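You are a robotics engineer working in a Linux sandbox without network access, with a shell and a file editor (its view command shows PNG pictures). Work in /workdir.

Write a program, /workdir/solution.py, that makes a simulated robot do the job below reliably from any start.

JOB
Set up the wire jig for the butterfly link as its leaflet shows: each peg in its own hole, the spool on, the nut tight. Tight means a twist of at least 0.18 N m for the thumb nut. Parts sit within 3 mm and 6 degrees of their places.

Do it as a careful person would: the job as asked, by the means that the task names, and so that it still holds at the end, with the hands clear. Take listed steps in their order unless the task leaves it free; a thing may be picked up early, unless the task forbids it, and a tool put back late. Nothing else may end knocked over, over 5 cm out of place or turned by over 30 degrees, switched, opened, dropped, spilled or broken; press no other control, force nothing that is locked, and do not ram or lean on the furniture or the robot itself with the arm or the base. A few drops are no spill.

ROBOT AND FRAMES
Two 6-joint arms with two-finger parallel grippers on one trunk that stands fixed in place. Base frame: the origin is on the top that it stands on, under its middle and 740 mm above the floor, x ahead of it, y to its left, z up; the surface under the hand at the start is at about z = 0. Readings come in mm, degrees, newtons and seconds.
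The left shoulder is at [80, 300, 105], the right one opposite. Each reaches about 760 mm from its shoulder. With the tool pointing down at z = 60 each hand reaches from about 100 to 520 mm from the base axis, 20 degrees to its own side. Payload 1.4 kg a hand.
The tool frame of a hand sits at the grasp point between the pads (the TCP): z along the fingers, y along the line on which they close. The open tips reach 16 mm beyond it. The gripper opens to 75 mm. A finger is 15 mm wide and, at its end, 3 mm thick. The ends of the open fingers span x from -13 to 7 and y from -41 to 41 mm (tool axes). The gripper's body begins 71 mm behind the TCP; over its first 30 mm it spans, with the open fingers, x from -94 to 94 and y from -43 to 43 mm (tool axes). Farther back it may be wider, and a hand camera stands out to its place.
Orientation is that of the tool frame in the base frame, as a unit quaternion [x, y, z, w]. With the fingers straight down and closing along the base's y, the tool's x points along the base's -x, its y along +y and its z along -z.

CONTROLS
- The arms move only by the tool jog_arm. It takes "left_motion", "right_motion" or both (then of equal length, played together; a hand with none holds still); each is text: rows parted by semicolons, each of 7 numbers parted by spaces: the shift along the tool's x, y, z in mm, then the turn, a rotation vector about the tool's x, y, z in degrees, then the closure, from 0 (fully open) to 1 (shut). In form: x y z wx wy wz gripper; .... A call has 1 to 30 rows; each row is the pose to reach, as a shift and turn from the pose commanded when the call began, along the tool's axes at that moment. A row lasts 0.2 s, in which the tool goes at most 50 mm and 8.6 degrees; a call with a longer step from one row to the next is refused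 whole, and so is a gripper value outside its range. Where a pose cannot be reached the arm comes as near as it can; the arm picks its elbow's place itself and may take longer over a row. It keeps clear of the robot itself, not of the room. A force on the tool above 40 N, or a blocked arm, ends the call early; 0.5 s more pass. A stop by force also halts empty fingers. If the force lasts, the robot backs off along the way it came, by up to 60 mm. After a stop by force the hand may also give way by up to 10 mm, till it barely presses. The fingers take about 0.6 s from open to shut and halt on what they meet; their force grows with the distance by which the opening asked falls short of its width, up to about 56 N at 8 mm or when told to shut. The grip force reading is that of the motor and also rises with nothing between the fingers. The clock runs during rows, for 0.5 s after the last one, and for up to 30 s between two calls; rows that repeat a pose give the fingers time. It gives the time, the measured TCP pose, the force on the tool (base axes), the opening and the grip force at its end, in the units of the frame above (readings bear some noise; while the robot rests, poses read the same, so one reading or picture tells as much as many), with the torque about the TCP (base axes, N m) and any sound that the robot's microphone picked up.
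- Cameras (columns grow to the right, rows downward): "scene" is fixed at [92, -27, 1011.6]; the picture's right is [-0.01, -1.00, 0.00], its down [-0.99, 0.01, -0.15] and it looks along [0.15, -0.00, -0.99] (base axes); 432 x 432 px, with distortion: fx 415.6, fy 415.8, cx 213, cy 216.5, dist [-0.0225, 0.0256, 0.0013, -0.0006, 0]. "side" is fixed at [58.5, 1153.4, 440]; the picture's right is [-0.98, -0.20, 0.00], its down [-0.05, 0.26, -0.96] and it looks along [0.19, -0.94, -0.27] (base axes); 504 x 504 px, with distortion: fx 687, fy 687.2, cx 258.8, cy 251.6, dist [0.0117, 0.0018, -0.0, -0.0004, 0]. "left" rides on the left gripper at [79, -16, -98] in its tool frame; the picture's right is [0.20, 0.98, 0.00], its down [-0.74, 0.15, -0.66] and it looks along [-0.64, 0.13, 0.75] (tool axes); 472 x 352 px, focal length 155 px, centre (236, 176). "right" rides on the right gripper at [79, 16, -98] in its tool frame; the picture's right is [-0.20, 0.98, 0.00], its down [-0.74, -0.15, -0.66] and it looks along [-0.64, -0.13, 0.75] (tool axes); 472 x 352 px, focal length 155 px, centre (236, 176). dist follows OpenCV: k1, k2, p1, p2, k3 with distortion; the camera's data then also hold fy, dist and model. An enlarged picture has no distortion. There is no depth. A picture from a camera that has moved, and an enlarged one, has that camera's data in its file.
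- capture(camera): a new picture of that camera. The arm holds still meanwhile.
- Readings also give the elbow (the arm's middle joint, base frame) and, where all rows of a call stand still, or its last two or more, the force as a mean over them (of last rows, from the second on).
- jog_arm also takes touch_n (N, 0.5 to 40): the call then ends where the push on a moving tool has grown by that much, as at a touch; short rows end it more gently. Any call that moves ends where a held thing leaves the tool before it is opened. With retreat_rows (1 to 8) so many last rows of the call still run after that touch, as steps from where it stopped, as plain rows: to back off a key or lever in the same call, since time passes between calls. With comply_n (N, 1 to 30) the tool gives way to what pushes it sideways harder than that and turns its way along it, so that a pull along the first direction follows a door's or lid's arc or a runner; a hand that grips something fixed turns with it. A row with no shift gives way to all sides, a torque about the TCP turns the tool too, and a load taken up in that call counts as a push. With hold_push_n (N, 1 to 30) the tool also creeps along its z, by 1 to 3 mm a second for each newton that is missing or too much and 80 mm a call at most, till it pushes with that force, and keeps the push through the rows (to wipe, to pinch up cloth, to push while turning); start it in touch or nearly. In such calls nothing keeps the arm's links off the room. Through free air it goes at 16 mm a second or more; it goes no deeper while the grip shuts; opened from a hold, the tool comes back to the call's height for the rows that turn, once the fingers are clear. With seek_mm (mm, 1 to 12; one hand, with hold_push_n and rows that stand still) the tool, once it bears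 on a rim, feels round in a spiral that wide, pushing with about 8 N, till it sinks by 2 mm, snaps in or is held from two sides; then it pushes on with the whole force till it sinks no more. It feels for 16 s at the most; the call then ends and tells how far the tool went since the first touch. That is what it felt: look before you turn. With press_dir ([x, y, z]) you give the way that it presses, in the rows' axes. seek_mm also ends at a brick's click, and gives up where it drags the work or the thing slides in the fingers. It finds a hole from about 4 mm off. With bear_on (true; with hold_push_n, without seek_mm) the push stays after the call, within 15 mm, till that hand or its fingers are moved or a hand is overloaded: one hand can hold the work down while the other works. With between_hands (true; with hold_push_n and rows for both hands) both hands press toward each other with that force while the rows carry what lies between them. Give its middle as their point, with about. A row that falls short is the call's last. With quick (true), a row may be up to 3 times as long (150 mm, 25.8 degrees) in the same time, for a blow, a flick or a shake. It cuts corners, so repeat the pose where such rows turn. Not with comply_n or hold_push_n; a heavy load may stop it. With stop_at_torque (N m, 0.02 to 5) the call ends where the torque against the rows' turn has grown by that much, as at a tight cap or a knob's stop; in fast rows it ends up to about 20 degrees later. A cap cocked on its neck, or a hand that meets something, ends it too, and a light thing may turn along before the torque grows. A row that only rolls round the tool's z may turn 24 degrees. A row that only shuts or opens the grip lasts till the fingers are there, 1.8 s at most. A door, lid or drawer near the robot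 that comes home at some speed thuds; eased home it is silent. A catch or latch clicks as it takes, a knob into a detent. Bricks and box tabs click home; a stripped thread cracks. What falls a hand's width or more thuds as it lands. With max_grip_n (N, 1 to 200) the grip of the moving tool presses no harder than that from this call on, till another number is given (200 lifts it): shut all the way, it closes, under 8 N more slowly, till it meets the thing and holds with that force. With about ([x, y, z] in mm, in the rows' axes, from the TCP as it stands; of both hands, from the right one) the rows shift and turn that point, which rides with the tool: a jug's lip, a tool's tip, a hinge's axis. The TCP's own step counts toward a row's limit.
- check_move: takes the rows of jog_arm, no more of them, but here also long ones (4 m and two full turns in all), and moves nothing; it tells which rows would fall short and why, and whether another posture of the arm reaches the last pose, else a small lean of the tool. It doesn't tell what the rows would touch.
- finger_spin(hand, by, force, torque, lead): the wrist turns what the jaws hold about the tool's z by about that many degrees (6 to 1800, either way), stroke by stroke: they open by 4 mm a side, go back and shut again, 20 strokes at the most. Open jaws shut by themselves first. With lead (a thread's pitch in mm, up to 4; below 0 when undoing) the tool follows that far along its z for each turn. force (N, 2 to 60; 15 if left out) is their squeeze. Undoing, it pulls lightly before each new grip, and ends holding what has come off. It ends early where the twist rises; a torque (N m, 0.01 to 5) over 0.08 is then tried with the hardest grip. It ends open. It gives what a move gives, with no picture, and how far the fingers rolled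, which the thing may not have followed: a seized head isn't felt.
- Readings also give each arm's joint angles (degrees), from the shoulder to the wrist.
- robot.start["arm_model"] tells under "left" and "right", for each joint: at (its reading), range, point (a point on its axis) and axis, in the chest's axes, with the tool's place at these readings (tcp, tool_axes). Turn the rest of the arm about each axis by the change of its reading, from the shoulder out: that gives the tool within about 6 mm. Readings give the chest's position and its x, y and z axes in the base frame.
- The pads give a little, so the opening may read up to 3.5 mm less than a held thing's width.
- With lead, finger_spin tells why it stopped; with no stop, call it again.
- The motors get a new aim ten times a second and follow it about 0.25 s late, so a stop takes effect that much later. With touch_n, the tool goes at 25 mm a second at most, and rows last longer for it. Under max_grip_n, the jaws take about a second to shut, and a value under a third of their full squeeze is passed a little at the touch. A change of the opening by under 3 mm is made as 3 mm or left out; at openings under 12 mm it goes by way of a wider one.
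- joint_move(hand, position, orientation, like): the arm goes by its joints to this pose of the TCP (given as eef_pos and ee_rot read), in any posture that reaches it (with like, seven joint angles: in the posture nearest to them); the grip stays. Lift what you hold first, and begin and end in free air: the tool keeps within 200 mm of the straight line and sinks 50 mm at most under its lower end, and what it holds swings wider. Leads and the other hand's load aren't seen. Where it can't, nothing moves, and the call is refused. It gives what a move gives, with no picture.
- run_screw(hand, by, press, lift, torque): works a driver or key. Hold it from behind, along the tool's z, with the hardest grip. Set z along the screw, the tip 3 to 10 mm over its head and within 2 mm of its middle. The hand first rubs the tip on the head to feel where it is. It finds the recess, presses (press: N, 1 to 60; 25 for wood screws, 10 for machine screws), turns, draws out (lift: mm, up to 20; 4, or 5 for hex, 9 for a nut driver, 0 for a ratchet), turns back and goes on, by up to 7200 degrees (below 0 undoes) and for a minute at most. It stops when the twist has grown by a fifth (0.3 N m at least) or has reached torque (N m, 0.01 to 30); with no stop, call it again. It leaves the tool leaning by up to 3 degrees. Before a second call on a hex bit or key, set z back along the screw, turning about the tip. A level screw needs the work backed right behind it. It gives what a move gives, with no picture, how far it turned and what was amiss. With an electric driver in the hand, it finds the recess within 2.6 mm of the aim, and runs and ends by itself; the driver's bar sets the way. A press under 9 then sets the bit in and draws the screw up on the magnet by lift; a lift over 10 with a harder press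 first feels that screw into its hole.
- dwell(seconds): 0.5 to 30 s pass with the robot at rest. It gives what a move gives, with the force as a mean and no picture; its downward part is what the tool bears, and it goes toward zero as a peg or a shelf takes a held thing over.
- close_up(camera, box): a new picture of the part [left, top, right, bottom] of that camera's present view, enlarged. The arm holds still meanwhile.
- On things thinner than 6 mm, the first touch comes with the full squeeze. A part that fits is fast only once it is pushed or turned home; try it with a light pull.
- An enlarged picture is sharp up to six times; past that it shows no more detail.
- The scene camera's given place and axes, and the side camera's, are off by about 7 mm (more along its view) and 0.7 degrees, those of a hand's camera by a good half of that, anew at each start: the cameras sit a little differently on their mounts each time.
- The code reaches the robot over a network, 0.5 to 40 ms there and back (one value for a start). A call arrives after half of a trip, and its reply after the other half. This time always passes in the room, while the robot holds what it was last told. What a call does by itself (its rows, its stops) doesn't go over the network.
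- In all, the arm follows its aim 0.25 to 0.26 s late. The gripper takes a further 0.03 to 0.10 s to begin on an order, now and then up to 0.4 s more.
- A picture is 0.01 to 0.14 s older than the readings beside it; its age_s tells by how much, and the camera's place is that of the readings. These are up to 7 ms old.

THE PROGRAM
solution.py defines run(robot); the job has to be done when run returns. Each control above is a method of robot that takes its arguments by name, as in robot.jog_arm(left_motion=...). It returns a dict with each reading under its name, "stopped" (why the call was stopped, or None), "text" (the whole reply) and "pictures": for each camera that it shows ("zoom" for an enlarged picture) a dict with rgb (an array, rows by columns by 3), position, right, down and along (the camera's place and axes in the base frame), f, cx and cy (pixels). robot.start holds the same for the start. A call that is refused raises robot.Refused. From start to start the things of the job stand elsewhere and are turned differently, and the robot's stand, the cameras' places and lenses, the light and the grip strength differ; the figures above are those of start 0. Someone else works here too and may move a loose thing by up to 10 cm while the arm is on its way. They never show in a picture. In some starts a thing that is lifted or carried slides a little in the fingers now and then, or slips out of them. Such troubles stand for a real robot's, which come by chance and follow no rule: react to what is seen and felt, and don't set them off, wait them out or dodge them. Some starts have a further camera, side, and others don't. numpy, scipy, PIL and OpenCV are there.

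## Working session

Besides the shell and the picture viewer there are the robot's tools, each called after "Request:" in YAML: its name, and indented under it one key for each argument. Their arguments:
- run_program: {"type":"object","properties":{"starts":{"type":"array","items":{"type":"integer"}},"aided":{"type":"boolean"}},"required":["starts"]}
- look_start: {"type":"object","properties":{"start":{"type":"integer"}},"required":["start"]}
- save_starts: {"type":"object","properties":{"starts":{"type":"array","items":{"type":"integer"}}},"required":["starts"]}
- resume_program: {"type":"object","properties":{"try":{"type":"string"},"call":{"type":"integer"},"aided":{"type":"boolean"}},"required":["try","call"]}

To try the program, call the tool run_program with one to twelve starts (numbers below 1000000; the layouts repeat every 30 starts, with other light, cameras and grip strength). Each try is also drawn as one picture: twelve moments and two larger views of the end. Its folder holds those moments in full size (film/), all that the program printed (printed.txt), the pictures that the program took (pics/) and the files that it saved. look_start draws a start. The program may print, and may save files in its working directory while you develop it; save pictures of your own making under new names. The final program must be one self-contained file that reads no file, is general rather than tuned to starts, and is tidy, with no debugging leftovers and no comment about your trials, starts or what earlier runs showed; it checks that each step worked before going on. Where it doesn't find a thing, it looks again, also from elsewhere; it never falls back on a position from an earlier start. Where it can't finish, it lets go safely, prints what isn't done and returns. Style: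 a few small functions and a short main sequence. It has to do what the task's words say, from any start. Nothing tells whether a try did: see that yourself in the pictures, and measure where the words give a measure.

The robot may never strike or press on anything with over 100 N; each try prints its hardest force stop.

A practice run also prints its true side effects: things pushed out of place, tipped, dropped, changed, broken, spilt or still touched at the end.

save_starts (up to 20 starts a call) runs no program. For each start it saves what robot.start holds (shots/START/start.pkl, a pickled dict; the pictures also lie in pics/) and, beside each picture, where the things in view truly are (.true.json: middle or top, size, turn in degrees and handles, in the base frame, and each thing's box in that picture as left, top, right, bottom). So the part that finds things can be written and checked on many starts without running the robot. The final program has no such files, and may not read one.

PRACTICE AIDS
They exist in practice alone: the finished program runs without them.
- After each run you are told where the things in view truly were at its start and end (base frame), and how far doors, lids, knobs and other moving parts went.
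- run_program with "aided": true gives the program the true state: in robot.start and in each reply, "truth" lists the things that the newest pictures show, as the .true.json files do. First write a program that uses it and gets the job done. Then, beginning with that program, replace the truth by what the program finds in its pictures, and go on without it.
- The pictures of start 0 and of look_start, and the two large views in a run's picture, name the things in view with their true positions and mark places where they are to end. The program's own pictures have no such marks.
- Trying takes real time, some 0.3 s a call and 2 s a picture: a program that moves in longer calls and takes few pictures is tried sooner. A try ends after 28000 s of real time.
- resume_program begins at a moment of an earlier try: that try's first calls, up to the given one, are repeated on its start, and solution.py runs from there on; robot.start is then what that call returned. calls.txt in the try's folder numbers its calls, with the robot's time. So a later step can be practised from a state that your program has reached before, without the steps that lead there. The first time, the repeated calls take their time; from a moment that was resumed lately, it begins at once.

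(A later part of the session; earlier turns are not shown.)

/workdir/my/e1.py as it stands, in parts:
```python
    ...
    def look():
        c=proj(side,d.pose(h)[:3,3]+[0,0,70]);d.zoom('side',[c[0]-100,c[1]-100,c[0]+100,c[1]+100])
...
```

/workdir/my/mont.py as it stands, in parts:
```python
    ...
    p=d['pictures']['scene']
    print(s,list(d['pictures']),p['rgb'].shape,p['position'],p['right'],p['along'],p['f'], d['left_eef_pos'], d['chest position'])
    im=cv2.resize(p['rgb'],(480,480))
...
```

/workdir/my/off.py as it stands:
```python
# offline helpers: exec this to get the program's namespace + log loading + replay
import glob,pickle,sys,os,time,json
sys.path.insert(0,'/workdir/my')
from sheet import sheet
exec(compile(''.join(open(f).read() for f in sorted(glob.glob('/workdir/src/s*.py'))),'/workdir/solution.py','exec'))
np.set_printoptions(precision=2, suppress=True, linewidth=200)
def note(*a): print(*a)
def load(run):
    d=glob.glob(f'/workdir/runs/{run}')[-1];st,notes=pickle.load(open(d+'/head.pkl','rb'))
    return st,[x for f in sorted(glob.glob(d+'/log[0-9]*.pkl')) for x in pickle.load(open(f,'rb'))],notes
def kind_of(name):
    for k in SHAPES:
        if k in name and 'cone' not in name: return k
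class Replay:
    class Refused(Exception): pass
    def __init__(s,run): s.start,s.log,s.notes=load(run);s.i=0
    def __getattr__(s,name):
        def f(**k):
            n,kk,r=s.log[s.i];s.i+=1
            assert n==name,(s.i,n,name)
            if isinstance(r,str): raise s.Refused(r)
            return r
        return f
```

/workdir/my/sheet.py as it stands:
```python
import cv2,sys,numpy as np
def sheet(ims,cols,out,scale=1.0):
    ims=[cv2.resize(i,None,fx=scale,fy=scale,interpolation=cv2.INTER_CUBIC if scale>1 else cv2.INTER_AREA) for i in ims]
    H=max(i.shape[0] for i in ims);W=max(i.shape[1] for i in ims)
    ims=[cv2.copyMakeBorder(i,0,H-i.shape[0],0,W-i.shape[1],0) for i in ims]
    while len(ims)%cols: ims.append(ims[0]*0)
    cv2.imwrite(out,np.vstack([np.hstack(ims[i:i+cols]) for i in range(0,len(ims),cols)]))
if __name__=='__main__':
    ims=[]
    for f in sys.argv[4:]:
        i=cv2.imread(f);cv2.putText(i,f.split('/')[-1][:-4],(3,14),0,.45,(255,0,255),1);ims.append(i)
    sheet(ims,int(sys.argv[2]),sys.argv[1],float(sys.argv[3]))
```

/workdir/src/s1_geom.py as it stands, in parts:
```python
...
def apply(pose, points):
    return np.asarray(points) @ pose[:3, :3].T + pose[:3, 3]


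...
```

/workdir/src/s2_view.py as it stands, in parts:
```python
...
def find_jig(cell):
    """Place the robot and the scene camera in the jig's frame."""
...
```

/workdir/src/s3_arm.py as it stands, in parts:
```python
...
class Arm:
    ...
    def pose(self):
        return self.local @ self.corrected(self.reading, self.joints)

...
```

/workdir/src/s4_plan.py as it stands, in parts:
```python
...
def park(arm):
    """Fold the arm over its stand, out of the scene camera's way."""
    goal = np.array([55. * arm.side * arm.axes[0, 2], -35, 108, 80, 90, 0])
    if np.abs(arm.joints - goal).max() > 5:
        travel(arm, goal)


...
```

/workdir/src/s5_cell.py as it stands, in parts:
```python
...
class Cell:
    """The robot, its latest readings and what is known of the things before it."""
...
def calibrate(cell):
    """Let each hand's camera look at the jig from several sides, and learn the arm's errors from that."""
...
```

```bash
cd /workdir; grep -v "^[0-9]* hover" runs/010*/notes.txt | grep -v base | cut -c6-170; cat > my/ds.py <<'E'
exec(open('/workdir/my/off.py').read())
import copy
DS={}
for d in sorted(glob.glob('/workdir/runs/009_*')+glob.glob('/workdir/runs/010_*')):
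    name=d.split('/')[-1];rb=Replay(name);cell=Cell(rb)
    try:
        find_jig(cell)
        for arm in cell.arms: park(arm)
        fing=[look(cell,arm,arm.pose[:3,3],58) for arm in cell.arms]
        tiles=[look(cell,None,np.zeros(3),150) for i in range(6)]
        sights=calibrate(cell)
    except Exception as e: print(name,repr(e));continue
    th=[t for t in rb.start['truth'] if kind_of(t['name'])]
    for t in th:
        t['kind']=kind_of(t['name']);t['X']=apply(cell.base,t['centre']);t['scene']=look(cell,None,t['X'],35);t['hand']=None
    for i,n in rb.notes:
        if n.startswith('hover'):
            t=[t for t in th if str(t['centre']) in n][0];nm,k,r=rb.log[i-1];arm=cell.arms[k['camera']=='right']
            cell.state=[r for _,_,r in rb.log[:i] if 'left_eef_pos' in r][-1];rb.i=i-1;t['hand']=look(cell,arm,t['X'],35)
    rb.log=None;cell.robot=type('R',(),{})();cell.robot=None
    DS[int(name.split('start')[1])]=dict(cell=cell,fing=fing,tiles=tiles,sights=sights,th=th,start=rb.start)
    for v in fing+tiles+sights+[t[k] for t in th for k in('scene','hand') if t[k]]: v.rgb=v.rgb.astype(np.uint8)
for s in DS: pickle.dump(DS[s],open(f'/workdir/my/ds_{s}.pkl','wb'))
ims=[]
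for s,D in DS.items():
    for t in D['th']:
        if t['tilt']:
            im=t['scene'].rgb[146:286,146:286,::-1].copy();cv2.putText(im,f"{s} t{t['tilt']}",(2,12),0,.4,(255,0,255));ims.append(im)
sheet(ims,7,'/workdir/my/a.png',1.5)
sheet([t['hand'].rgb[...,::-1] for D in DS.values() for t in D['th'] if t['tilt'] and t['hand']],5,'/workdir/my/b.png',.65)
E
python3 my/ds.py
```

```text
010_start1/notes.txt:36 sights 10 [(array([-0.75,  0.13,  1.24,  1.11,  0.07,  0.84]), array([-2.72,  2.49, -1.74,  0.24,  0.09,  0.13])), (array([ 1.02,  0.04,  0.4
010_start10/notes.txt:36 sights 10 [(array([ 1.26,  0.11,  0.86, -4.27,  0.29,  1.27]), array([-4.16,  2.79, -3.43,  0.38,  0.27,  0.31])), (array([-1.6 ,  0.06,  0.
010_start12/notes.txt:36 sights 10 [(array([-1.64, -0.18,  2.15,  1.14,  2.5 ,  3.37]), array([-3.67,  2.09,  0.08,  0.55,  0.38,  0.31])), (array([ 0.71, -0.1 ,  1.
010_start14/notes.txt:36 sights 10 [(array([ 0.67, -0.62,  1.56, -0.38,  4.09,  0.86]), array([-0.74,  0.91,  0.11, -0.14, -0.03, -0.04])), (array([ 0.45,  0.32,  0.
010_start16/notes.txt:36 sights 9 [(array([-2.  ,  0.04,  1.85,  4.17,  0.15, -2.17]), array([ 3.05, -1.37, -2.19,  0.23,  0.09,  0.07])), (array([ 0.9 ,  0.17,  1.4
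010_start16/notes.txt:47 no hover {'name': 'thumb nut', 'centre': [129.0, 231.0, 12.0], 'size': [26.0, 26.0, 14.0], 'yaw': 9.0, 'tilt': 53, 'foot_top_z': [-5.0, 28.0
010_start17/notes.txt:36 sights 10 [(array([-0.24,  0.54,  1.63,  1.66,  2.19,  1.17]), array([-2.09,  3.55,  3.92, -0.23,  0.02,  0.03])), (array([ 1.96,  0.56,  0.
010_start3/notes.txt:36 sights 9 [(array([ 1.7 ,  0.53,  0.55, -2.16,  0.99, -1.18]), array([-2.62, -0.93, -6.37,  0.35,  0.24,  0.34])), (array([-0.45, -0.12,  1.08
010_start30/notes.txt:36 sights 10 [(array([ 1.66, -0.22,  0.8 , -3.35, -0.01,  0.42]), array([-0.3 , -0.3 ,  0.6 ,  0.22, -0.05, -0.05])), (array([-0.95,  0.27,  0.
010_start5/notes.txt:27 Traceback (most recent call last):
010_start5/notes.txt:  File "solution.py", line 694, in run
010_start5/notes.txt:    try: _run(REC)
010_start5/notes.txt:         ~~~~^^^^^
010_start5/notes.txt:  File "solution.py", line 649, in run
010_start5/notes.txt:    sights=calibrate(cell);note('sights',len(sights),[(a.offsets,a.mount_error) for a in cell.arms])
010_start5/notes.txt:  File "solution.py", line 639, in calibrate
010_start5/notes.txt:    raise Trouble(f"the {arm.name} camera did not see the jig")
010_start5/notes.txt:<run_path>.Trouble: the left camera did not see the jig
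010_start5/notes.txt:
010_start9/notes.txt:36 sights 10 [(array([ 0.76, -0.63,  1.64,  1.58,  1.74,  0.38]), array([-1.73,  2.65,  4.44,  0.23,  0.17,  0.17])), (array([0.09, 0.24, 0.94, 
010_start5 Trouble('the left camera did not see the jig')
```

View /workdir/my/a.png

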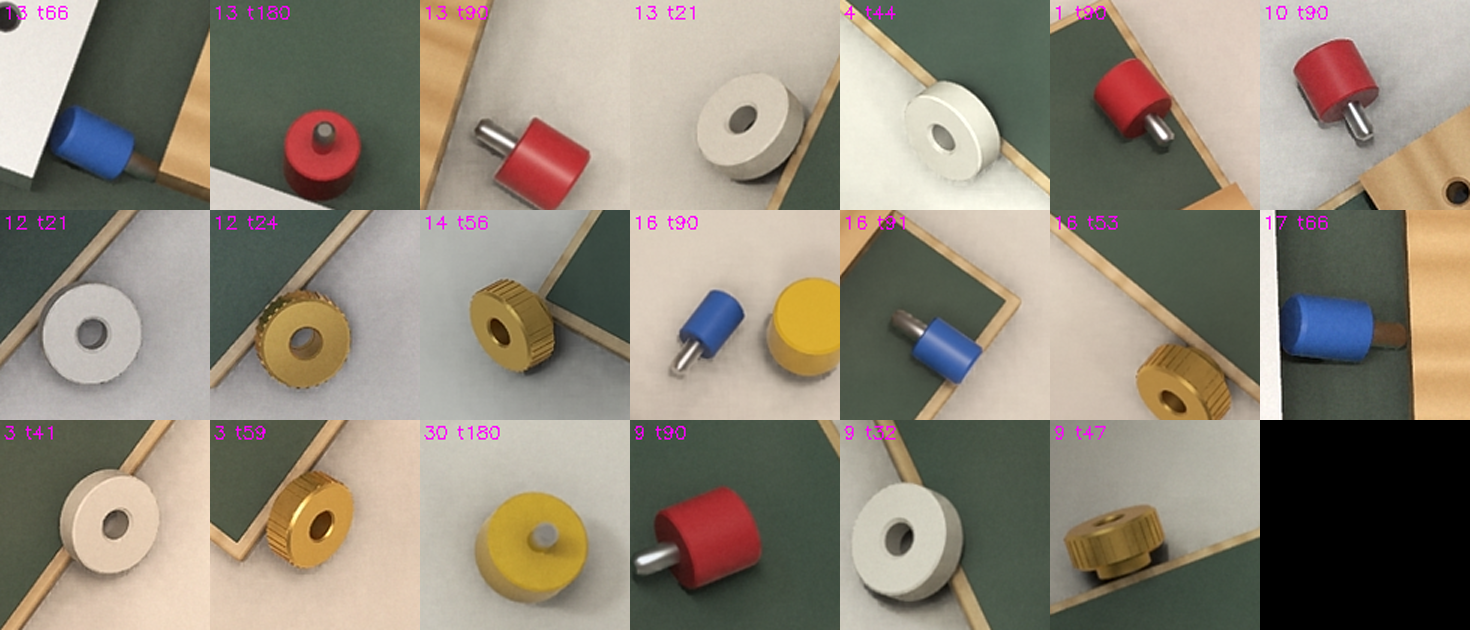

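View /workdir/my/b.png

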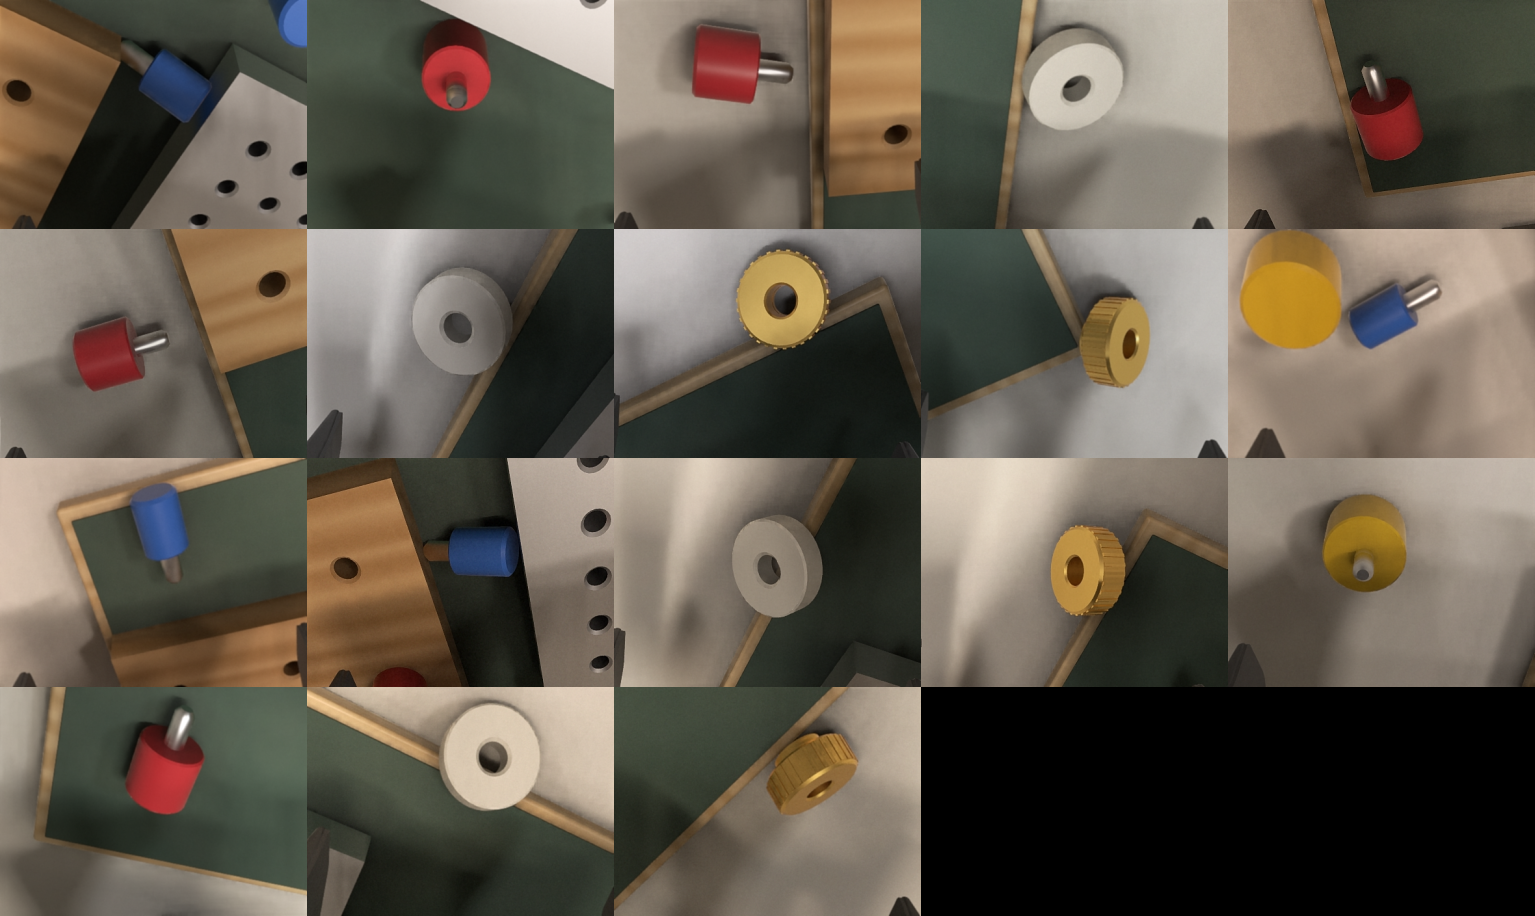

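```bash
cd /workdir && ls && ls src my && wc -l src/*.py
```

```text
__pycache__
my
pics
runs
shots
solution.py
src
start0
my:
a.png
b.png
base.py
build.sh
cal.py
cal_006_start0.pkl
cal_006_start13.pkl
cal_006_start7.pkl
devlog.py
ds.py
ds_1.pkl
ds_10.pkl
ds_12.pkl
ds_13.pkl
ds_14.pkl
ds_16.pkl
ds_17.pkl
ds_3.pkl
ds_30.pkl
ds_4.pkl
ds_9.pkl
e1.py
e2.py
e3.py
e4.py
e5.py
jigdim.py
mont.py
mont0.png
mont1.png
notes.py
off.py
plot.py
sheet.py
t.py
tab.py

src:
s0_head.py
s1_geom.py
s2_view.py
s3_arm.py
s4_plan.py
s5_cell.py
   62 src/s0_head.py
   85 src/s1_geom.py
  157 src/s2_view.py
  163 src/s3_arm.py
  102 src/s4_plan.py
   73 src/s5_cell.py
  642 total
```

```bash
cd /workdir && cat src/s0_head.py src/s1_geom.py src/s2_view.py
```

```text
"""Set up the wire jig for the butterfly link.

Units are mm, degrees and newtons. All places are in the jig's frame: the origin lies on the table
under the middle of the plate, x runs from the stud toward the holes, y toward the leaflet, z up.
A part's frame has its origin in the middle of its body and z along its axis, up when it is fitted.
"""
import itertools
from dataclasses import dataclass

import cv2
import numpy as np
from scipy import ndimage
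from scipy.optimize import least_squares
from scipy.spatial import cKDTree
from scipy.spatial.transform import Rotation

inv, norm = np.linalg.inv, np.linalg.norm
UP = np.array([0., 0., 1.])

# ---------------------------------------------------------------- the kit and its leaflet

PLATE_TOP = 26.
HOLES = np.array([[-21.5 + 18 * col, 36. - 18 * row, PLATE_TOP] for row in range(5) for col in range(7)])
STUD = np.array([-73., 0., PLATE_TOP])
STUD_TOP = 82.
BOARD = np.array([[-252., -90, 0], [268, 190, 10]])
PLATE = np.array([[-107.5, -56, 0], [107.5, 56, PLATE_TOP]])
RACK = np.array([[138., -42, 0], [266, 102, 25]])
BASKET = np.array([[425., -115, 0], [690, 220, 95]])
LEAFLET_FOOT, LEAFLET_SPAN, LEAFLET_LEAN = 212., (-235., 270.), np.radians(27)

# (row, column) in the leaflet's view from above; the stud lies beside column 0
PATTERN = {"blue": [(2, 3), (0, 3), (3, 0), (3, 6)], "yellow": [(1, 1), (1, 5)], "red": [(4, 2), (4, 4)]}


@dataclass(frozen=True)
class Shape:
    """A solid of revolution: a body about the origin and, under it, a thinner stem (pin or boss)."""
    radius: float
    half: float
    profile: tuple
    stem_radius: float = 0.
    stem: float = 0.
    bore: float = 0.


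def peg_shape(r):
    return Shape(r, 9., ((0, -20), (1.8, -20), (3, -17.6), (3, -9), (r, -9), (r, 8), (r - 1, 9), (0, 9)), 3., 11.)


SHAPES = {
    "blue": peg_shape(7.), "yellow": peg_shape(13.), "red": peg_shape(10.),
    "spool": Shape(25., 15., ((4.4, -15), (25, -15), (25, -12), (23, -12), (23, 12), (25, 12), (25, 15), (4.4, 15)), bore=4.4),
    "collar": Shape(15., 4.5, ((4.4, -4.5), (15, -4.5), (15, 3.7), (14.2, 4.5), (5.4, 4.5), (4.4, 3.5)), bore=4.4),
    "nut": Shape(13., 4.5, ((4.1, -9.5), (7, -9.5), (7, -4.5), (13.2, -4.5), (13.2, 3.5), (12.2, 4.5), (4.3, 4.5)), 7., 5., 4.2),
}


class Trouble(Exception):
    """A step that did not work."""


# ---------------------------------------------------------------- geometry

def frame(rotation=np.eye(3), position=(0, 0, 0)):
    pose = np.eye(4)
    pose[:3, :3], pose[:3, 3] = rotation, position
    return pose


def shift(vector):
    return frame(position=vector)


def screw(step):
    """The pose for a shift and a rotation vector."""
    return frame(cv2.Rodrigues(np.radians(np.array(step[3:], float)))[0], step[:3])


def unscrew(pose):
    return np.r_[pose[:3, 3], Rotation.from_matrix(pose[:3, :3]).as_rotvec(degrees=True)]


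def turn(axis, angle):
    return screw(np.r_[0, 0, 0, np.eye(3)["xyz".index(axis)] * angle])


def apply(pose, points):
    return np.asarray(points) @ pose[:3, :3].T + pose[:3, 3]


def unit(vectors):
    return vectors / (norm(vectors, axis=-1, keepdims=True) + 1e-12)


def angle_between(a, b):
    return np.degrees(np.arccos(np.clip(unit(a) @ unit(b), -1, 1)))


def frame_along(axis, position):
    """A pose whose z is the axis, turned as little as possible from upright."""
    hinge = np.cross(UP, axis)
    hinge = unit(hinge) if norm(hinge) > 1e-9 else np.array([1., 0, 0])
    return screw(np.r_[position, hinge * angle_between(UP, axis)])


def tool_pose(position, heading, pitch=0.):
    """Fingers down, the camera behind as seen along the heading; a pitch lowers the camera's side."""
    return shift(position) @ turn("z", heading) @ turn("y", 180 - pitch)


def box_distance(points, box):
    gap = np.maximum(box[0] - points, points - box[1])
    return norm(np.maximum(gap, 0), axis=-1) + np.minimum(gap.max(-1), 0)


def cylinder_distance(points, radius, low, high):
    gap = np.stack([np.hypot(points[..., 0], points[..., 1]) - radius,
                    np.maximum(low - points[..., 2], points[..., 2] - high)], -1)
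    return norm(np.maximum(gap, 0), axis=-1) + np.minimum(gap.max(-1), 0)


@dataclass(eq=False)
class Part:
    kind: str
    pose: np.ndarray
    score: float = 0.
    fitted: bool = False

    @property
    def shape(self):
        return SHAPES[self.kind]

    @property
    def centre(self):
        return self.pose[:3, 3]

    @property
    def axis(self):
        return self.pose[:3, 2]

    def distance(self, points):
        local, shape = apply(inv(self.pose), points), self.shape
        return np.minimum(cylinder_distance(local, shape.radius, -shape.half, shape.half),
                          cylinder_distance(local, shape.stem_radius, -shape.half - shape.stem, 0))


# ---------------------------------------------------------------- pictures

class View:
    """An enlarged picture and the pose from which it was taken."""

    def __init__(self, picture, pose, arm=None):
        self.rgb, self.pose, self.arm = picture["rgb"].astype(np.float32), pose, arm
        self.f, self.middle = picture["f"], np.array([picture["cx"], picture["cy"]]) - .5
        self.reported = camera_pose(picture)
        self.joints, self.opening = (arm.joints, arm.opening) if arm else (None, None)

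    @property
    def eye(self):
        return self.pose[:3, 3]

    def project(self, local):
        return self.middle + self.f * local[..., :2] / np.maximum(local[..., 2:], 1.)

    def pixels(self, points):
        return self.project((points - self.eye) @ self.pose[:3, :3])

    def rays(self, pixels):
        flat = (np.asarray(pixels, float) - self.middle) / self.f
        return unit(np.concatenate([flat, np.ones_like(flat[..., :1])], -1) @ self.pose[:3, :3].T)

    def at_height(self, pixels, z):
        rays = self.rays(pixels)
        return self.eye + rays * (z - self.eye[2]) / rays[..., 2:]

    def contains(self, pixels, border=0.):
        return ((pixels >= border) & (pixels <= np.array(self.rgb.shape[1::-1]) - 1 - border)).all(-1)

    def from_above(self, low, high, z, scale):
        """The picture as a map of the level z, scale pixels to the mm, and where it is covered."""
        xs, ys = np.meshgrid(np.arange(low[0], high[0], 1 / scale), np.arange(low[1], high[1], 1 / scale))
        pixels = self.pixels(np.stack([xs, ys, np.full_like(xs, z)], -1))
        return sample(self.rgb, pixels), self.contains(pixels)


def sample(image, pixels):
    grid = pixels.astype(np.float32).reshape(len(pixels), -1, 2)
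    values = cv2.remap(image, grid, None, cv2.INTER_LINEAR, borderMode=cv2.BORDER_REPLICATE)
    return values.reshape(pixels.shape[:-1] + image.shape[2:])


def look(cell, arm, centre, radius):
    """A close-up of the ball about the centre, from a hand's camera or, with no arm, the scene camera."""
    name = arm.name if arm else "scene"
    whole = View(cell.robot.start["pictures"][name], arm.pose @ arm.lens if arm else cell.scene_pose)
    corners = whole.pixels(centre + radius * np.vstack([np.eye(3), -np.eye(3)]) @ whole.pose[:3, :3].T)
    size = np.array(whole.rgb.shape[1::-1])
    half = size / 2 * np.clip((np.ptp(corners, axis=0) / size).max(), 1 / 6, 1)
    middle = np.clip((corners.min(0) + corners.max(0)) / 2, half, size - half)
    box = [int(round(value)) for value in (*(middle - half), *(middle + half))]
    picture = cell.call("close_up", camera=name, box=box)["pictures"]["zoom"]
    if arm is None:
        return View(picture, cell.scene_pose)
    return View(picture, arm.local @ arm.corrected(camera_pose(picture), arm.joints) @ screw(arm.mount_error), arm)


# ---------------------------------------------------------------- finding the jig

def dark_spots(view, low, high, scale=3):
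    """Middles of the round dark spots, as large as the jig's holes, at the level of its plate."""
    level = PLATE_TOP - .7
    image, covered = view.from_above(low, high, level, scale)
    grey = cv2.GaussianBlur(image.mean(2), (0, 0), .4 * scale)
    ground = cv2.morphologyEx(grey, cv2.MORPH_CLOSE, cv2.getStructuringElement(cv2.MORPH_ELLIPSE, (11 * scale,) * 2))
    dark = 1 - grey / (ground + 3)
    response = cv2.GaussianBlur(np.clip(dark - .25, 0, .3), (0, 0), 2 * scale)
    covered = ndimage.minimum_filter(covered, 11 * scale, mode="constant")
    peaks = (response == ndimage.maximum_filter(response, 8 * scale)) & (response > .07) & covered
    spots, reach = [], 5 * scale
    for row, col in np.argwhere(peaks):
        patch = np.clip(dark[row - reach:row + reach + 1, col - reach:col + reach + 1] - .65 * dark[row, col], 0, .1)
        if patch.any() and not patch[[0, -1]].any() and not patch[:, [0, -1]].any():
            spots.append([*(low + (ndimage.center_of_mass(patch)[::-1] + np.array([col, row]) - reach) / scale), level])
    return np.array(spots).reshape(-1, 3)


def match_grid(spots, max_shift):
    """Pair the spots with the jig's holes by growing the grid from a seed; gives both lists of indices."""
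    best, grid = (0, [], []), HOLES[:, :2]
    if len(spots) < 8:
        return best[1:]
    tree = cKDTree(spots[:, :2])
    crowded = np.argsort(tree.query(spots[:, :2], 8)[0].sum(1))
    for seed, hole in itertools.product(spots[crowded[:3], :2], grid):
        if norm(seed - hole) > max_shift:
            continue
        placed = grid + seed - hole
        for reach, tolerance in ((27, 5), (45, 3), (200, 3), (200, 2)):
            gaps, nearest = tree.query(placed)
            good = (gaps < tolerance) & (norm(grid - hole, axis=1) < reach)
            warp = cv2.findHomography(grid[good], spots[nearest[good], :2])[0] if good.sum() >= 5 else None
            if warp is None:
                break
            placed = cv2.perspectiveTransform(grid[None], warp)[0]
        else:
            best = max(best, (good.sum() - .01 * norm(seed - hole), np.flatnonzero(good), nearest[good]), key=lambda m: m[0])
    return best[1:]


def resect(view, points, pixels, spread):
    """The view's pose that best explains the pixels, given how far off it may be (mm, degrees)."""
    spread = np.repeat(spread, 3)

    def errors(step):
        seen = view.project(apply(inv(view.pose @ screw(step)), points))
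        return np.r_[(seen - pixels).ravel() / .35, step / spread]

    return view.pose @ screw(least_squares(errors, np.zeros(6), loss="soft_l1").x)


def register(view, max_shift, spread):
    """Correct the view's pose by the jig's holes; gives the indices of the holes that it shows."""
    low, high = HOLES.min(0)[:2] - max_shift - 10, HOLES.max(0)[:2] + max_shift + 10
    spots = dark_spots(view, low, high)
    holes, chosen = match_grid(spots, max_shift)
    if len(holes) < 8:
        return []
    view.pose = resect(view, HOLES[holes] - .7 * UP, view.pixels(spots[chosen]), spread)
    return holes


def find_jig(cell):
    """Place the robot and the scene camera in the jig's frame."""
    cell.base = np.eye(4)
    cell.scene_pose = camera_pose(cell.robot.start["pictures"]["scene"])
    for middle in ((290, 30), (290, 200), (290, -140)):
        view = look(cell, None, np.r_[middle, PLATE_TOP], 210)
        spots = dark_spots(view, np.subtract(middle, 230.), np.add(middle, 230.), 2)
        if len(spots) < 30:
            continue
        gaps, near = cKDTree(spots).query(spots, 5)
        links = (spots[near] - spots[:, None])[np.abs(gaps - 18) < 1.5]
        field = np.median(spots[(np.abs(gaps - 18) < 1.5).sum(1) >= 3], axis=0)
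        heading = np.degrees(np.angle(((links[:, 0] + 1j * links[:, 1]) ** 4).sum())) / 4
        found = []
        for quarter in range(4):
            base = shift(HOLES.mean(0) * [1, 1, 0]) @ turn("z", -heading - 90 * quarter) @ shift(-field * [1, 1, 0])
            holes, chosen = match_grid(apply(base, spots), 40)
            if len(holes) >= 28:
                base = shift((HOLES[holes] - apply(base, spots[chosen])).mean(0) * [1, 1, 0]) @ base
                ends = apply(inv(base), [[x, y, PLATE_TOP] for x in (-55, 122) for y in (-45, -25, 25, 45)])
                light = sample(view.rgb, view.pixels(ends)).mean(1)
                found.append((light[:4].mean() - light[4:].mean(), base))
        if found:
            cell.base = max(found, key=lambda guess: guess[0])[1]
            cell.scene_pose = cell.base @ cell.scene_pose
            view = look(cell, None, HOLES.mean(0), 90)
            if len(register(view, 8, (9, .7))) >= 25:
                cell.scene_pose = view.pose
                return
    raise Trouble("the jig was not found")
```

```bash
cd /workdir && cat src/s3_arm.py src/s4_plan.py src/s5_cell.py
```

```text
# ---------------------------------------------------------------- the arms

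JOINTS = [0, 1, 3, 4, 5, 6]
OPEN = 75.
TIP = 16.


def finger_back(z):
    """Tool x of a finger's sloping edge; its straight edge, toward the camera, is at x = 7."""
    return np.interp(z, [-50, -38, TIP], [-97, -56, -4])


def hand_spheres(opening, side):
    """Spheres (x, y, z, radius) that outline the hand in the tool frame, padded away from the tips."""
    spheres = []
    for z, sign in itertools.product([16, 13, 10, 6, 2, -3, -9, -16, -24, -32, -40, -50, -60], (-1, 1)):
        thickness, pad = 3 + (TIP - z) * .25, (TIP - z) * .06
        for x in np.linspace(finger_back(z), 7, 4 + int((TIP - z) / 10)):
            spheres += [(x, sign * (opening / 2 + y), z, pad) for y in (0, thickness)]
    reach = max(38., opening / 2 + 18)
    spheres += [(x, y * reach, -73, 16) for x in (-82, -55, -28, -2) for y in (-1, -.5, 0, .5, 1)]
    spheres += [(-43, 0, z, 36) for z in (-105, -135, -165, -195)] + [(-82, 0, -102, 24)]
    spheres += [(x, -side * 12, -120 + x * .12, 12) for x in (5, 25, 45, 65)] + [(93, -side * 16, -108, 23)]
    return np.array(spheres, float)


def camera_pose(picture):
    axes = np.column_stack([picture["right"], picture["down"], picture["along"]])
    return frame(Rotation.from_matrix(axes).as_matrix(), picture["position"])


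class Arm:
    """One arm: its kinematics, the errors found in them, and its moves."""

    def __init__(self, cell, name):
        self.cell, self.name, self.side = cell, name, 1 if name == "left" else -1
        start = cell.robot.start
        model = start["arm_model"][name]
        self.home, self.limits = np.array(model["at"])[JOINTS], np.array(model["range"])[JOINTS]
        self.points = np.array(model["point"])[JOINTS] + start["chest position"]
        self.axes = unit(np.array(model["axis"])[JOINTS])
        self.home_pose = frame(Rotation.from_matrix(np.array(model["tool_axes"]).T).as_matrix(),
                               np.add(model["tcp"], start["chest position"]))
        self.mount = inv(self.reading) @ camera_pose(start["pictures"][name])
        self.offsets, self.mount_error, self.local = np.zeros(6), np.zeros(6), np.eye(4)
        self.closure, self.held = 0., None

    @property
    def reading(self):
        state = self.cell.state
        return frame(Rotation.from_quat(state[self.name + "_ee_rot"]).as_matrix(), state[self.name + "_eef_pos"])

    @property
    def joints(self):
        return np.array(self.cell.state[self.name + "_joint angles"])[JOINTS]

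    @property
    def opening(self):
        return self.cell.state[self.name + "_opening"]

    @property
    def lens(self):
        """The camera's pose in the tool frame."""
        return self.mount @ screw(self.mount_error)

    @property
    def pose(self):
        return self.local @ self.corrected(self.reading, self.joints)

    @property
    def foot(self):
        return apply(self.cell.base, self.points[0])

    def chain(self, joints):
        """The tool's pose and each joint's point and axis in the base frame."""
        rotation, position, points, axes = np.eye(3), np.zeros(3), [], []
        for point, axis, angle in zip(self.points, self.axes, np.radians(joints - self.home)):
            points.append(rotation @ point + position)
            axes.append(rotation @ axis)
            rotation = rotation @ cv2.Rodrigues(axis * angle)[0]
            position = points[-1] - rotation @ point
        return frame(rotation, position) @ self.home_pose, np.array(points), np.array(axes)

    def forward(self, joints):
        return self.cell.base @ self.chain(joints + self.offsets)[0]

    def corrected(self, reading, joints):
        """Where the tool truly is when the motors read this pose."""
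        return self.forward(joints) @ inv(self.chain(joints)[0]) @ reading

    def solve(self, pose, near=None, margin=3.):
        """The joint readings that put the tool at the pose, or None."""
        goal = inv(self.cell.base) @ pose
        if near is None:
            away = goal[:3, 3] - 150 * goal[:3, 2] - self.points[0]
            near = np.array([np.degrees(np.arctan2(away[1], away[0])) * self.axes[0, 2], 20, 85, 55, 90, 0])
        joints, weight, last = near.copy(), np.array([1, 1, 1, 3, 3, 3.]), np.inf
        for _ in range(30):
            tool, points, axes = self.chain(joints + self.offsets)
            twist = np.degrees(cv2.Rodrigues(goal[:3, :3] @ tool[:3, :3].T)[0][:, 0])
            error = np.r_[goal[:3, 3] - tool[:3, 3], twist] * weight
            if norm(error) < .03:
                return joints
            if abs(last - norm(error)) < .005 * last:
                break
            last = norm(error)
            slope = np.vstack([np.radians(np.cross(axes, tool[:3, 3] - points)).T, axes.T]) * weight[:, None]
            step = np.linalg.solve(slope.T @ slope + .02 * np.eye(6), slope.T @ error)
            joints = np.clip(joints + step * min(1, 35 / np.abs(step).max()),
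                             self.limits[:, 0] + margin, self.limits[:, 1] - margin)
        return None

    def slack(self, joints):
        """Degrees to the nearest joint limit."""
        return np.minimum(joints - self.limits[:, 0], self.limits[:, 1] - joints).min()

    def spheres(self, joints, hand):
        """The hand's spheres and those of wrist and forearm, placed in the room."""
        tool, points, _ = self.chain(joints + self.offsets)
        links = np.vstack([np.linspace(points[2], points[3], 5), points[4]])
        centres = apply(self.cell.base, np.vstack([apply(tool, hand[:, :3]), links]))
        return centres, np.r_[hand[:, 3], [45.] * len(links)]

    def rows(self, steps):
        return "; ".join(" ".join(f"{value:.3f}" for value in (*step, self.closure)) for step in steps)

    def jog(self, steps, **options):
        return self.cell.call("jog_arm", **{self.name + "_motion": self.rows(steps)}, **options)

    def step_to(self, pose):
        """The row that takes the tool from where it is to the pose."""
        joints = self.solve(inv(self.local) @ pose, self.joints, margin=0.)
        if joints is None:
            raise Trouble(f"the {self.name} arm cannot reach there")
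        return unscrew(inv(self.reading) @ self.chain(joints)[0])

    def move(self, pose, pace=20., **options):
        """Go in a straight line, by at most pace mm a row."""
        step = self.step_to(pose)
        count = int(np.clip(np.ceil(max(norm(step[:3]) / pace, norm(step[3:]) / 6)), 1, 30))
        return self.jog([step * (i + 1) / count for i in range(count)], **options)

    def settle(self, pose, within=.8, tries=6):
        """Repeat small moves until the soft joints have come to the pose."""
        for _ in range(tries):
            error = unscrew(inv(self.pose) @ pose)
            if norm(error[:3]) < within and norm(error[3:]) < 1.2:
                break
            self.move(pose)

    def follow(self, path):
        """Go through a row of joint readings."""
        poses = [self.reading] + [self.chain(joints)[0] for joints in path]
        for first in range(0, len(path), 20):
            steps = [unscrew(inv(poses[first]) @ pose) for pose in poses[first + 1:first + 21]]
            if self.jog(steps)["stopped"]:
                raise Trouble(f"the {self.name} arm was stopped on its way")

    def grip(self, opening, **options):
        self.closure = float(np.clip(1 - opening / OPEN, 0, 1))
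        return self.jog([np.zeros(6)] * 2, **options)


# ---------------------------------------------------------------- keeping clear of things

def room_distance(cell, points, ignore=()):
    """Distance from each point to the table, the furniture, the robot's stands and the parts."""
    x, y, z = points.T
    leaflet = np.maximum.reduce([(LEAFLET_FOOT - y) * np.cos(LEAFLET_LEAN) + z * np.sin(LEAFLET_LEAN),
                                 LEAFLET_SPAN[0] - x, x - LEAFLET_SPAN[1], z - 270])
    in_base = apply(inv(cell.base), points)
    found = [z, leaflet, cylinder_distance(points - STUD * [1, 1, 0], 4, 0, STUD_TOP),
             cylinder_distance(in_base, 56, 0, 45), cylinder_distance(in_base, 40, 0, 90),
             cylinder_distance(in_base + np.outer(z, [.35, 0, 0]), 35, 0, 1000)]
    found += [box_distance(points, box) for box in (BOARD, PLATE, RACK, BASKET)]
    found += [cylinder_distance(in_base - arm.points[0] * [1, 1, 0], 55, 0, 140) for arm in cell.arms]
    found += [part.distance(points) for part in cell.parts if part not in ignore]
    return np.min(found, axis=0)


def loaded_hand(arm):
    """The hand's spheres as it is now, with one for what it holds."""
    hand = hand_spheres(arm.opening, arm.side)
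    if arm.held is None:
        return hand
    shape = arm.held.shape
    return np.vstack([hand, [*arm.held.centre, np.hypot(shape.radius, shape.half)],
                      [*apply(arm.held.pose, [0, 0, -shape.half - shape.stem]), shape.stem_radius]])


def clearance(arm, joints, hand, ignore=()):
    centres, radii = arm.spheres(joints, hand)
    return (room_distance(arm.cell, centres, ignore) - radii).min()


def gap_between(first, second):
    """The least gap between two sets of spheres."""
    (a, radii_a), (b, radii_b) = first, second
    squares = (a * a).sum(1)[:, None] + (b * b).sum(1) - 2 * a @ b.T
    return (np.sqrt(np.maximum(squares, 0)) - radii_a[:, None] - radii_b).min()


def joint_line(arm, start, goal):
    """Joint readings from start to goal, in steps that fit a row."""
    poses = [arm.chain(joints)[0] for joints in np.linspace(start, goal, 9)]
    steps = np.array([unscrew(inv(a) @ b) for a, b in zip(poses, poses[1:])])
    count = int(np.ceil(8 * max(norm(steps[:, :3], axis=1).max() / 36, norm(steps[:, 3:], axis=1).max() / 7, .01)))
    return list(np.linspace(start, goal, count + 1)[1:])


def raised(arm, joints, height):
    """A posture with the tool so much higher, leaning outward if it has to."""
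    pose = arm.forward(joints)
    outward = unit((pose[:3, 3] - arm.foot) * [1, 1, 0])
    for lean in (0, 12, 25):
        goal = screw(np.r_[pose[:3, 3] + height * (UP - .3 * outward), np.cross(outward, UP) * lean]) @ frame(pose[:3, :3])
        found = arm.solve(goal, joints)
        if found is not None:
            return found
    return joints


def travel(arm, goal):
    """Go to a posture by the shortest of some ways that keep clear of everything."""
    start, hand, other = arm.joints, loaded_hand(arm), arm.cell.other(arm)
    other_spheres = other.spheres(other.joints, loaded_hand(other))

    def room(joints):
        return min(clearance(arm, joints, hand), gap_between(arm.spheres(joints, hand), other_spheres))

    def ways():
        yield [start, goal]
        for height in (30, 60, 100):
            first, last = raised(arm, start, height), raised(arm, goal, height)
            yield [start, first, last, goal]
            yield [start, first, np.r_[(first[0] + last[0]) / 2, -15, 100, 65, 90, (first[5] + last[5]) / 2], last, goal]

    ends, best = (room(start), room(goal)), (-np.inf, None)
    for stops in ways():
        path = [joints for a, b in zip(stops, stops[1:]) for joints in joint_line(arm, a, b)]
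        checks = np.vstack([np.linspace(a, b, 3)[1:] for a, b in zip([start] + path, path)])
        wanted = np.minimum.reduce([np.full(len(checks), 22.), ends[0] - 2 + 2. * np.arange(len(checks)),
                                    ends[1] - 2 + 2. * np.arange(len(checks))[::-1]])
        spare = min(room(joints) - least for joints, least in zip(checks, wanted))
        best = max(best, (spare, path), key=lambda way: way[0])
        if spare >= 0:
            break
    if best[0] < -14:
        raise Trouble(f"no clear way for the {arm.name} arm")
    arm.local = np.eye(4)
    arm.follow(best[1])


def park(arm):
    """Fold the arm over its stand, out of the scene camera's way."""
    goal = np.array([55. * arm.side * arm.axes[0, 2], -35, 108, 80, 90, 0])
    if np.abs(arm.joints - goal).max() > 5:
        travel(arm, goal)


def heading_from(arm, position):
    away = position - arm.foot
    return np.degrees(np.arctan2(away[1], away[0]))


# ---------------------------------------------------------------- the robot in its room

class Cell:
    """The robot, its latest readings and what is known of the things before it."""

    def __init__(self, robot):
        self.robot, self.state = robot, robot.start
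        self.base, self.scene_pose, self.parts = np.eye(4), np.eye(4), []
        self.arms = [Arm(self, "left"), Arm(self, "right")]

    def other(self, arm):
        return self.arms[arm is self.arms[0]]

    def call(self, control, **arguments):
        try:
            reply = getattr(self.robot, control)(**arguments)
        except self.robot.Refused as refusal:
            raise Trouble(f"{control} was refused: {refusal}") from refusal
        if "left_eef_pos" in reply:
            self.state = reply
        return reply


def survey_postures(arm):
    """Some unlike postures from which the hand's camera overlooks the jig's holes."""
    field, hand, chosen = HOLES.mean(0), hand_spheres(OPEN, arm.side), []
    for swing, pitch in ((0, 8), (-60, 15), (60, 15), (15, 35), (-25, 0)):
        for scale, extra in itertools.product((1, .6, .3), (0, 10, 20)):
            pose = tool_pose(field, heading_from(arm, field) + swing * scale, pitch + extra) @ shift([-25, 0, -115])
            joints = arm.solve(pose, margin=5.)
            if joints is not None and clearance(arm, joints, hand) > 25:
                chosen.append(joints)
                break
    return chosen


def fit_errors(cell, sights):
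    """Find the joints' offsets, the cameras' mounts and the robot's place from sights of the jig."""
    base = cell.base

    def adopt(values):
        cell.base = base @ screw([*values[:2], 0, 0, 0, values[2]])
        for arm, own in zip(cell.arms, values[3:].reshape(2, 12)):
            arm.offsets, arm.mount_error = own[:6], own[6:]

    def errors(values):
        adopt(values)
        found = [values / np.r_[15, 15, 1, np.tile([1, 1, 1, 2.5, 2.5, 2.5, 4, 4, 4, .4, .4, .4], 2)]]
        for view in sights:
            expected = view.arm.corrected(view.reported, view.joints) @ screw(view.arm.mount_error)
            found.append(unscrew(view.arm.lens @ inv(expected) @ view.pose @ inv(view.arm.lens)) / np.repeat([.8, .25], 3))
        return np.concatenate(found)

    adopt(least_squares(errors, np.zeros(27), loss="soft_l1", f_scale=2.).x)


def calibrate(cell):
    """Let each hand's camera look at the jig from several sides, and learn the arm's errors from that."""
    sights = []
    for arm in cell.arms:
        for joints in survey_postures(arm):
            travel(arm, joints)
            view = look(cell, arm, HOLES.mean(0), 80)
            holes = register(view, 45, (30, 10))
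            if len(holes) >= 31:
                sights.append(view)
                fit_errors(cell, sights)
        park(arm)
        if sum(view.arm is arm for view in sights) < 2:
            raise Trouble(f"the {arm.name} camera did not see the jig")
    return sights
```

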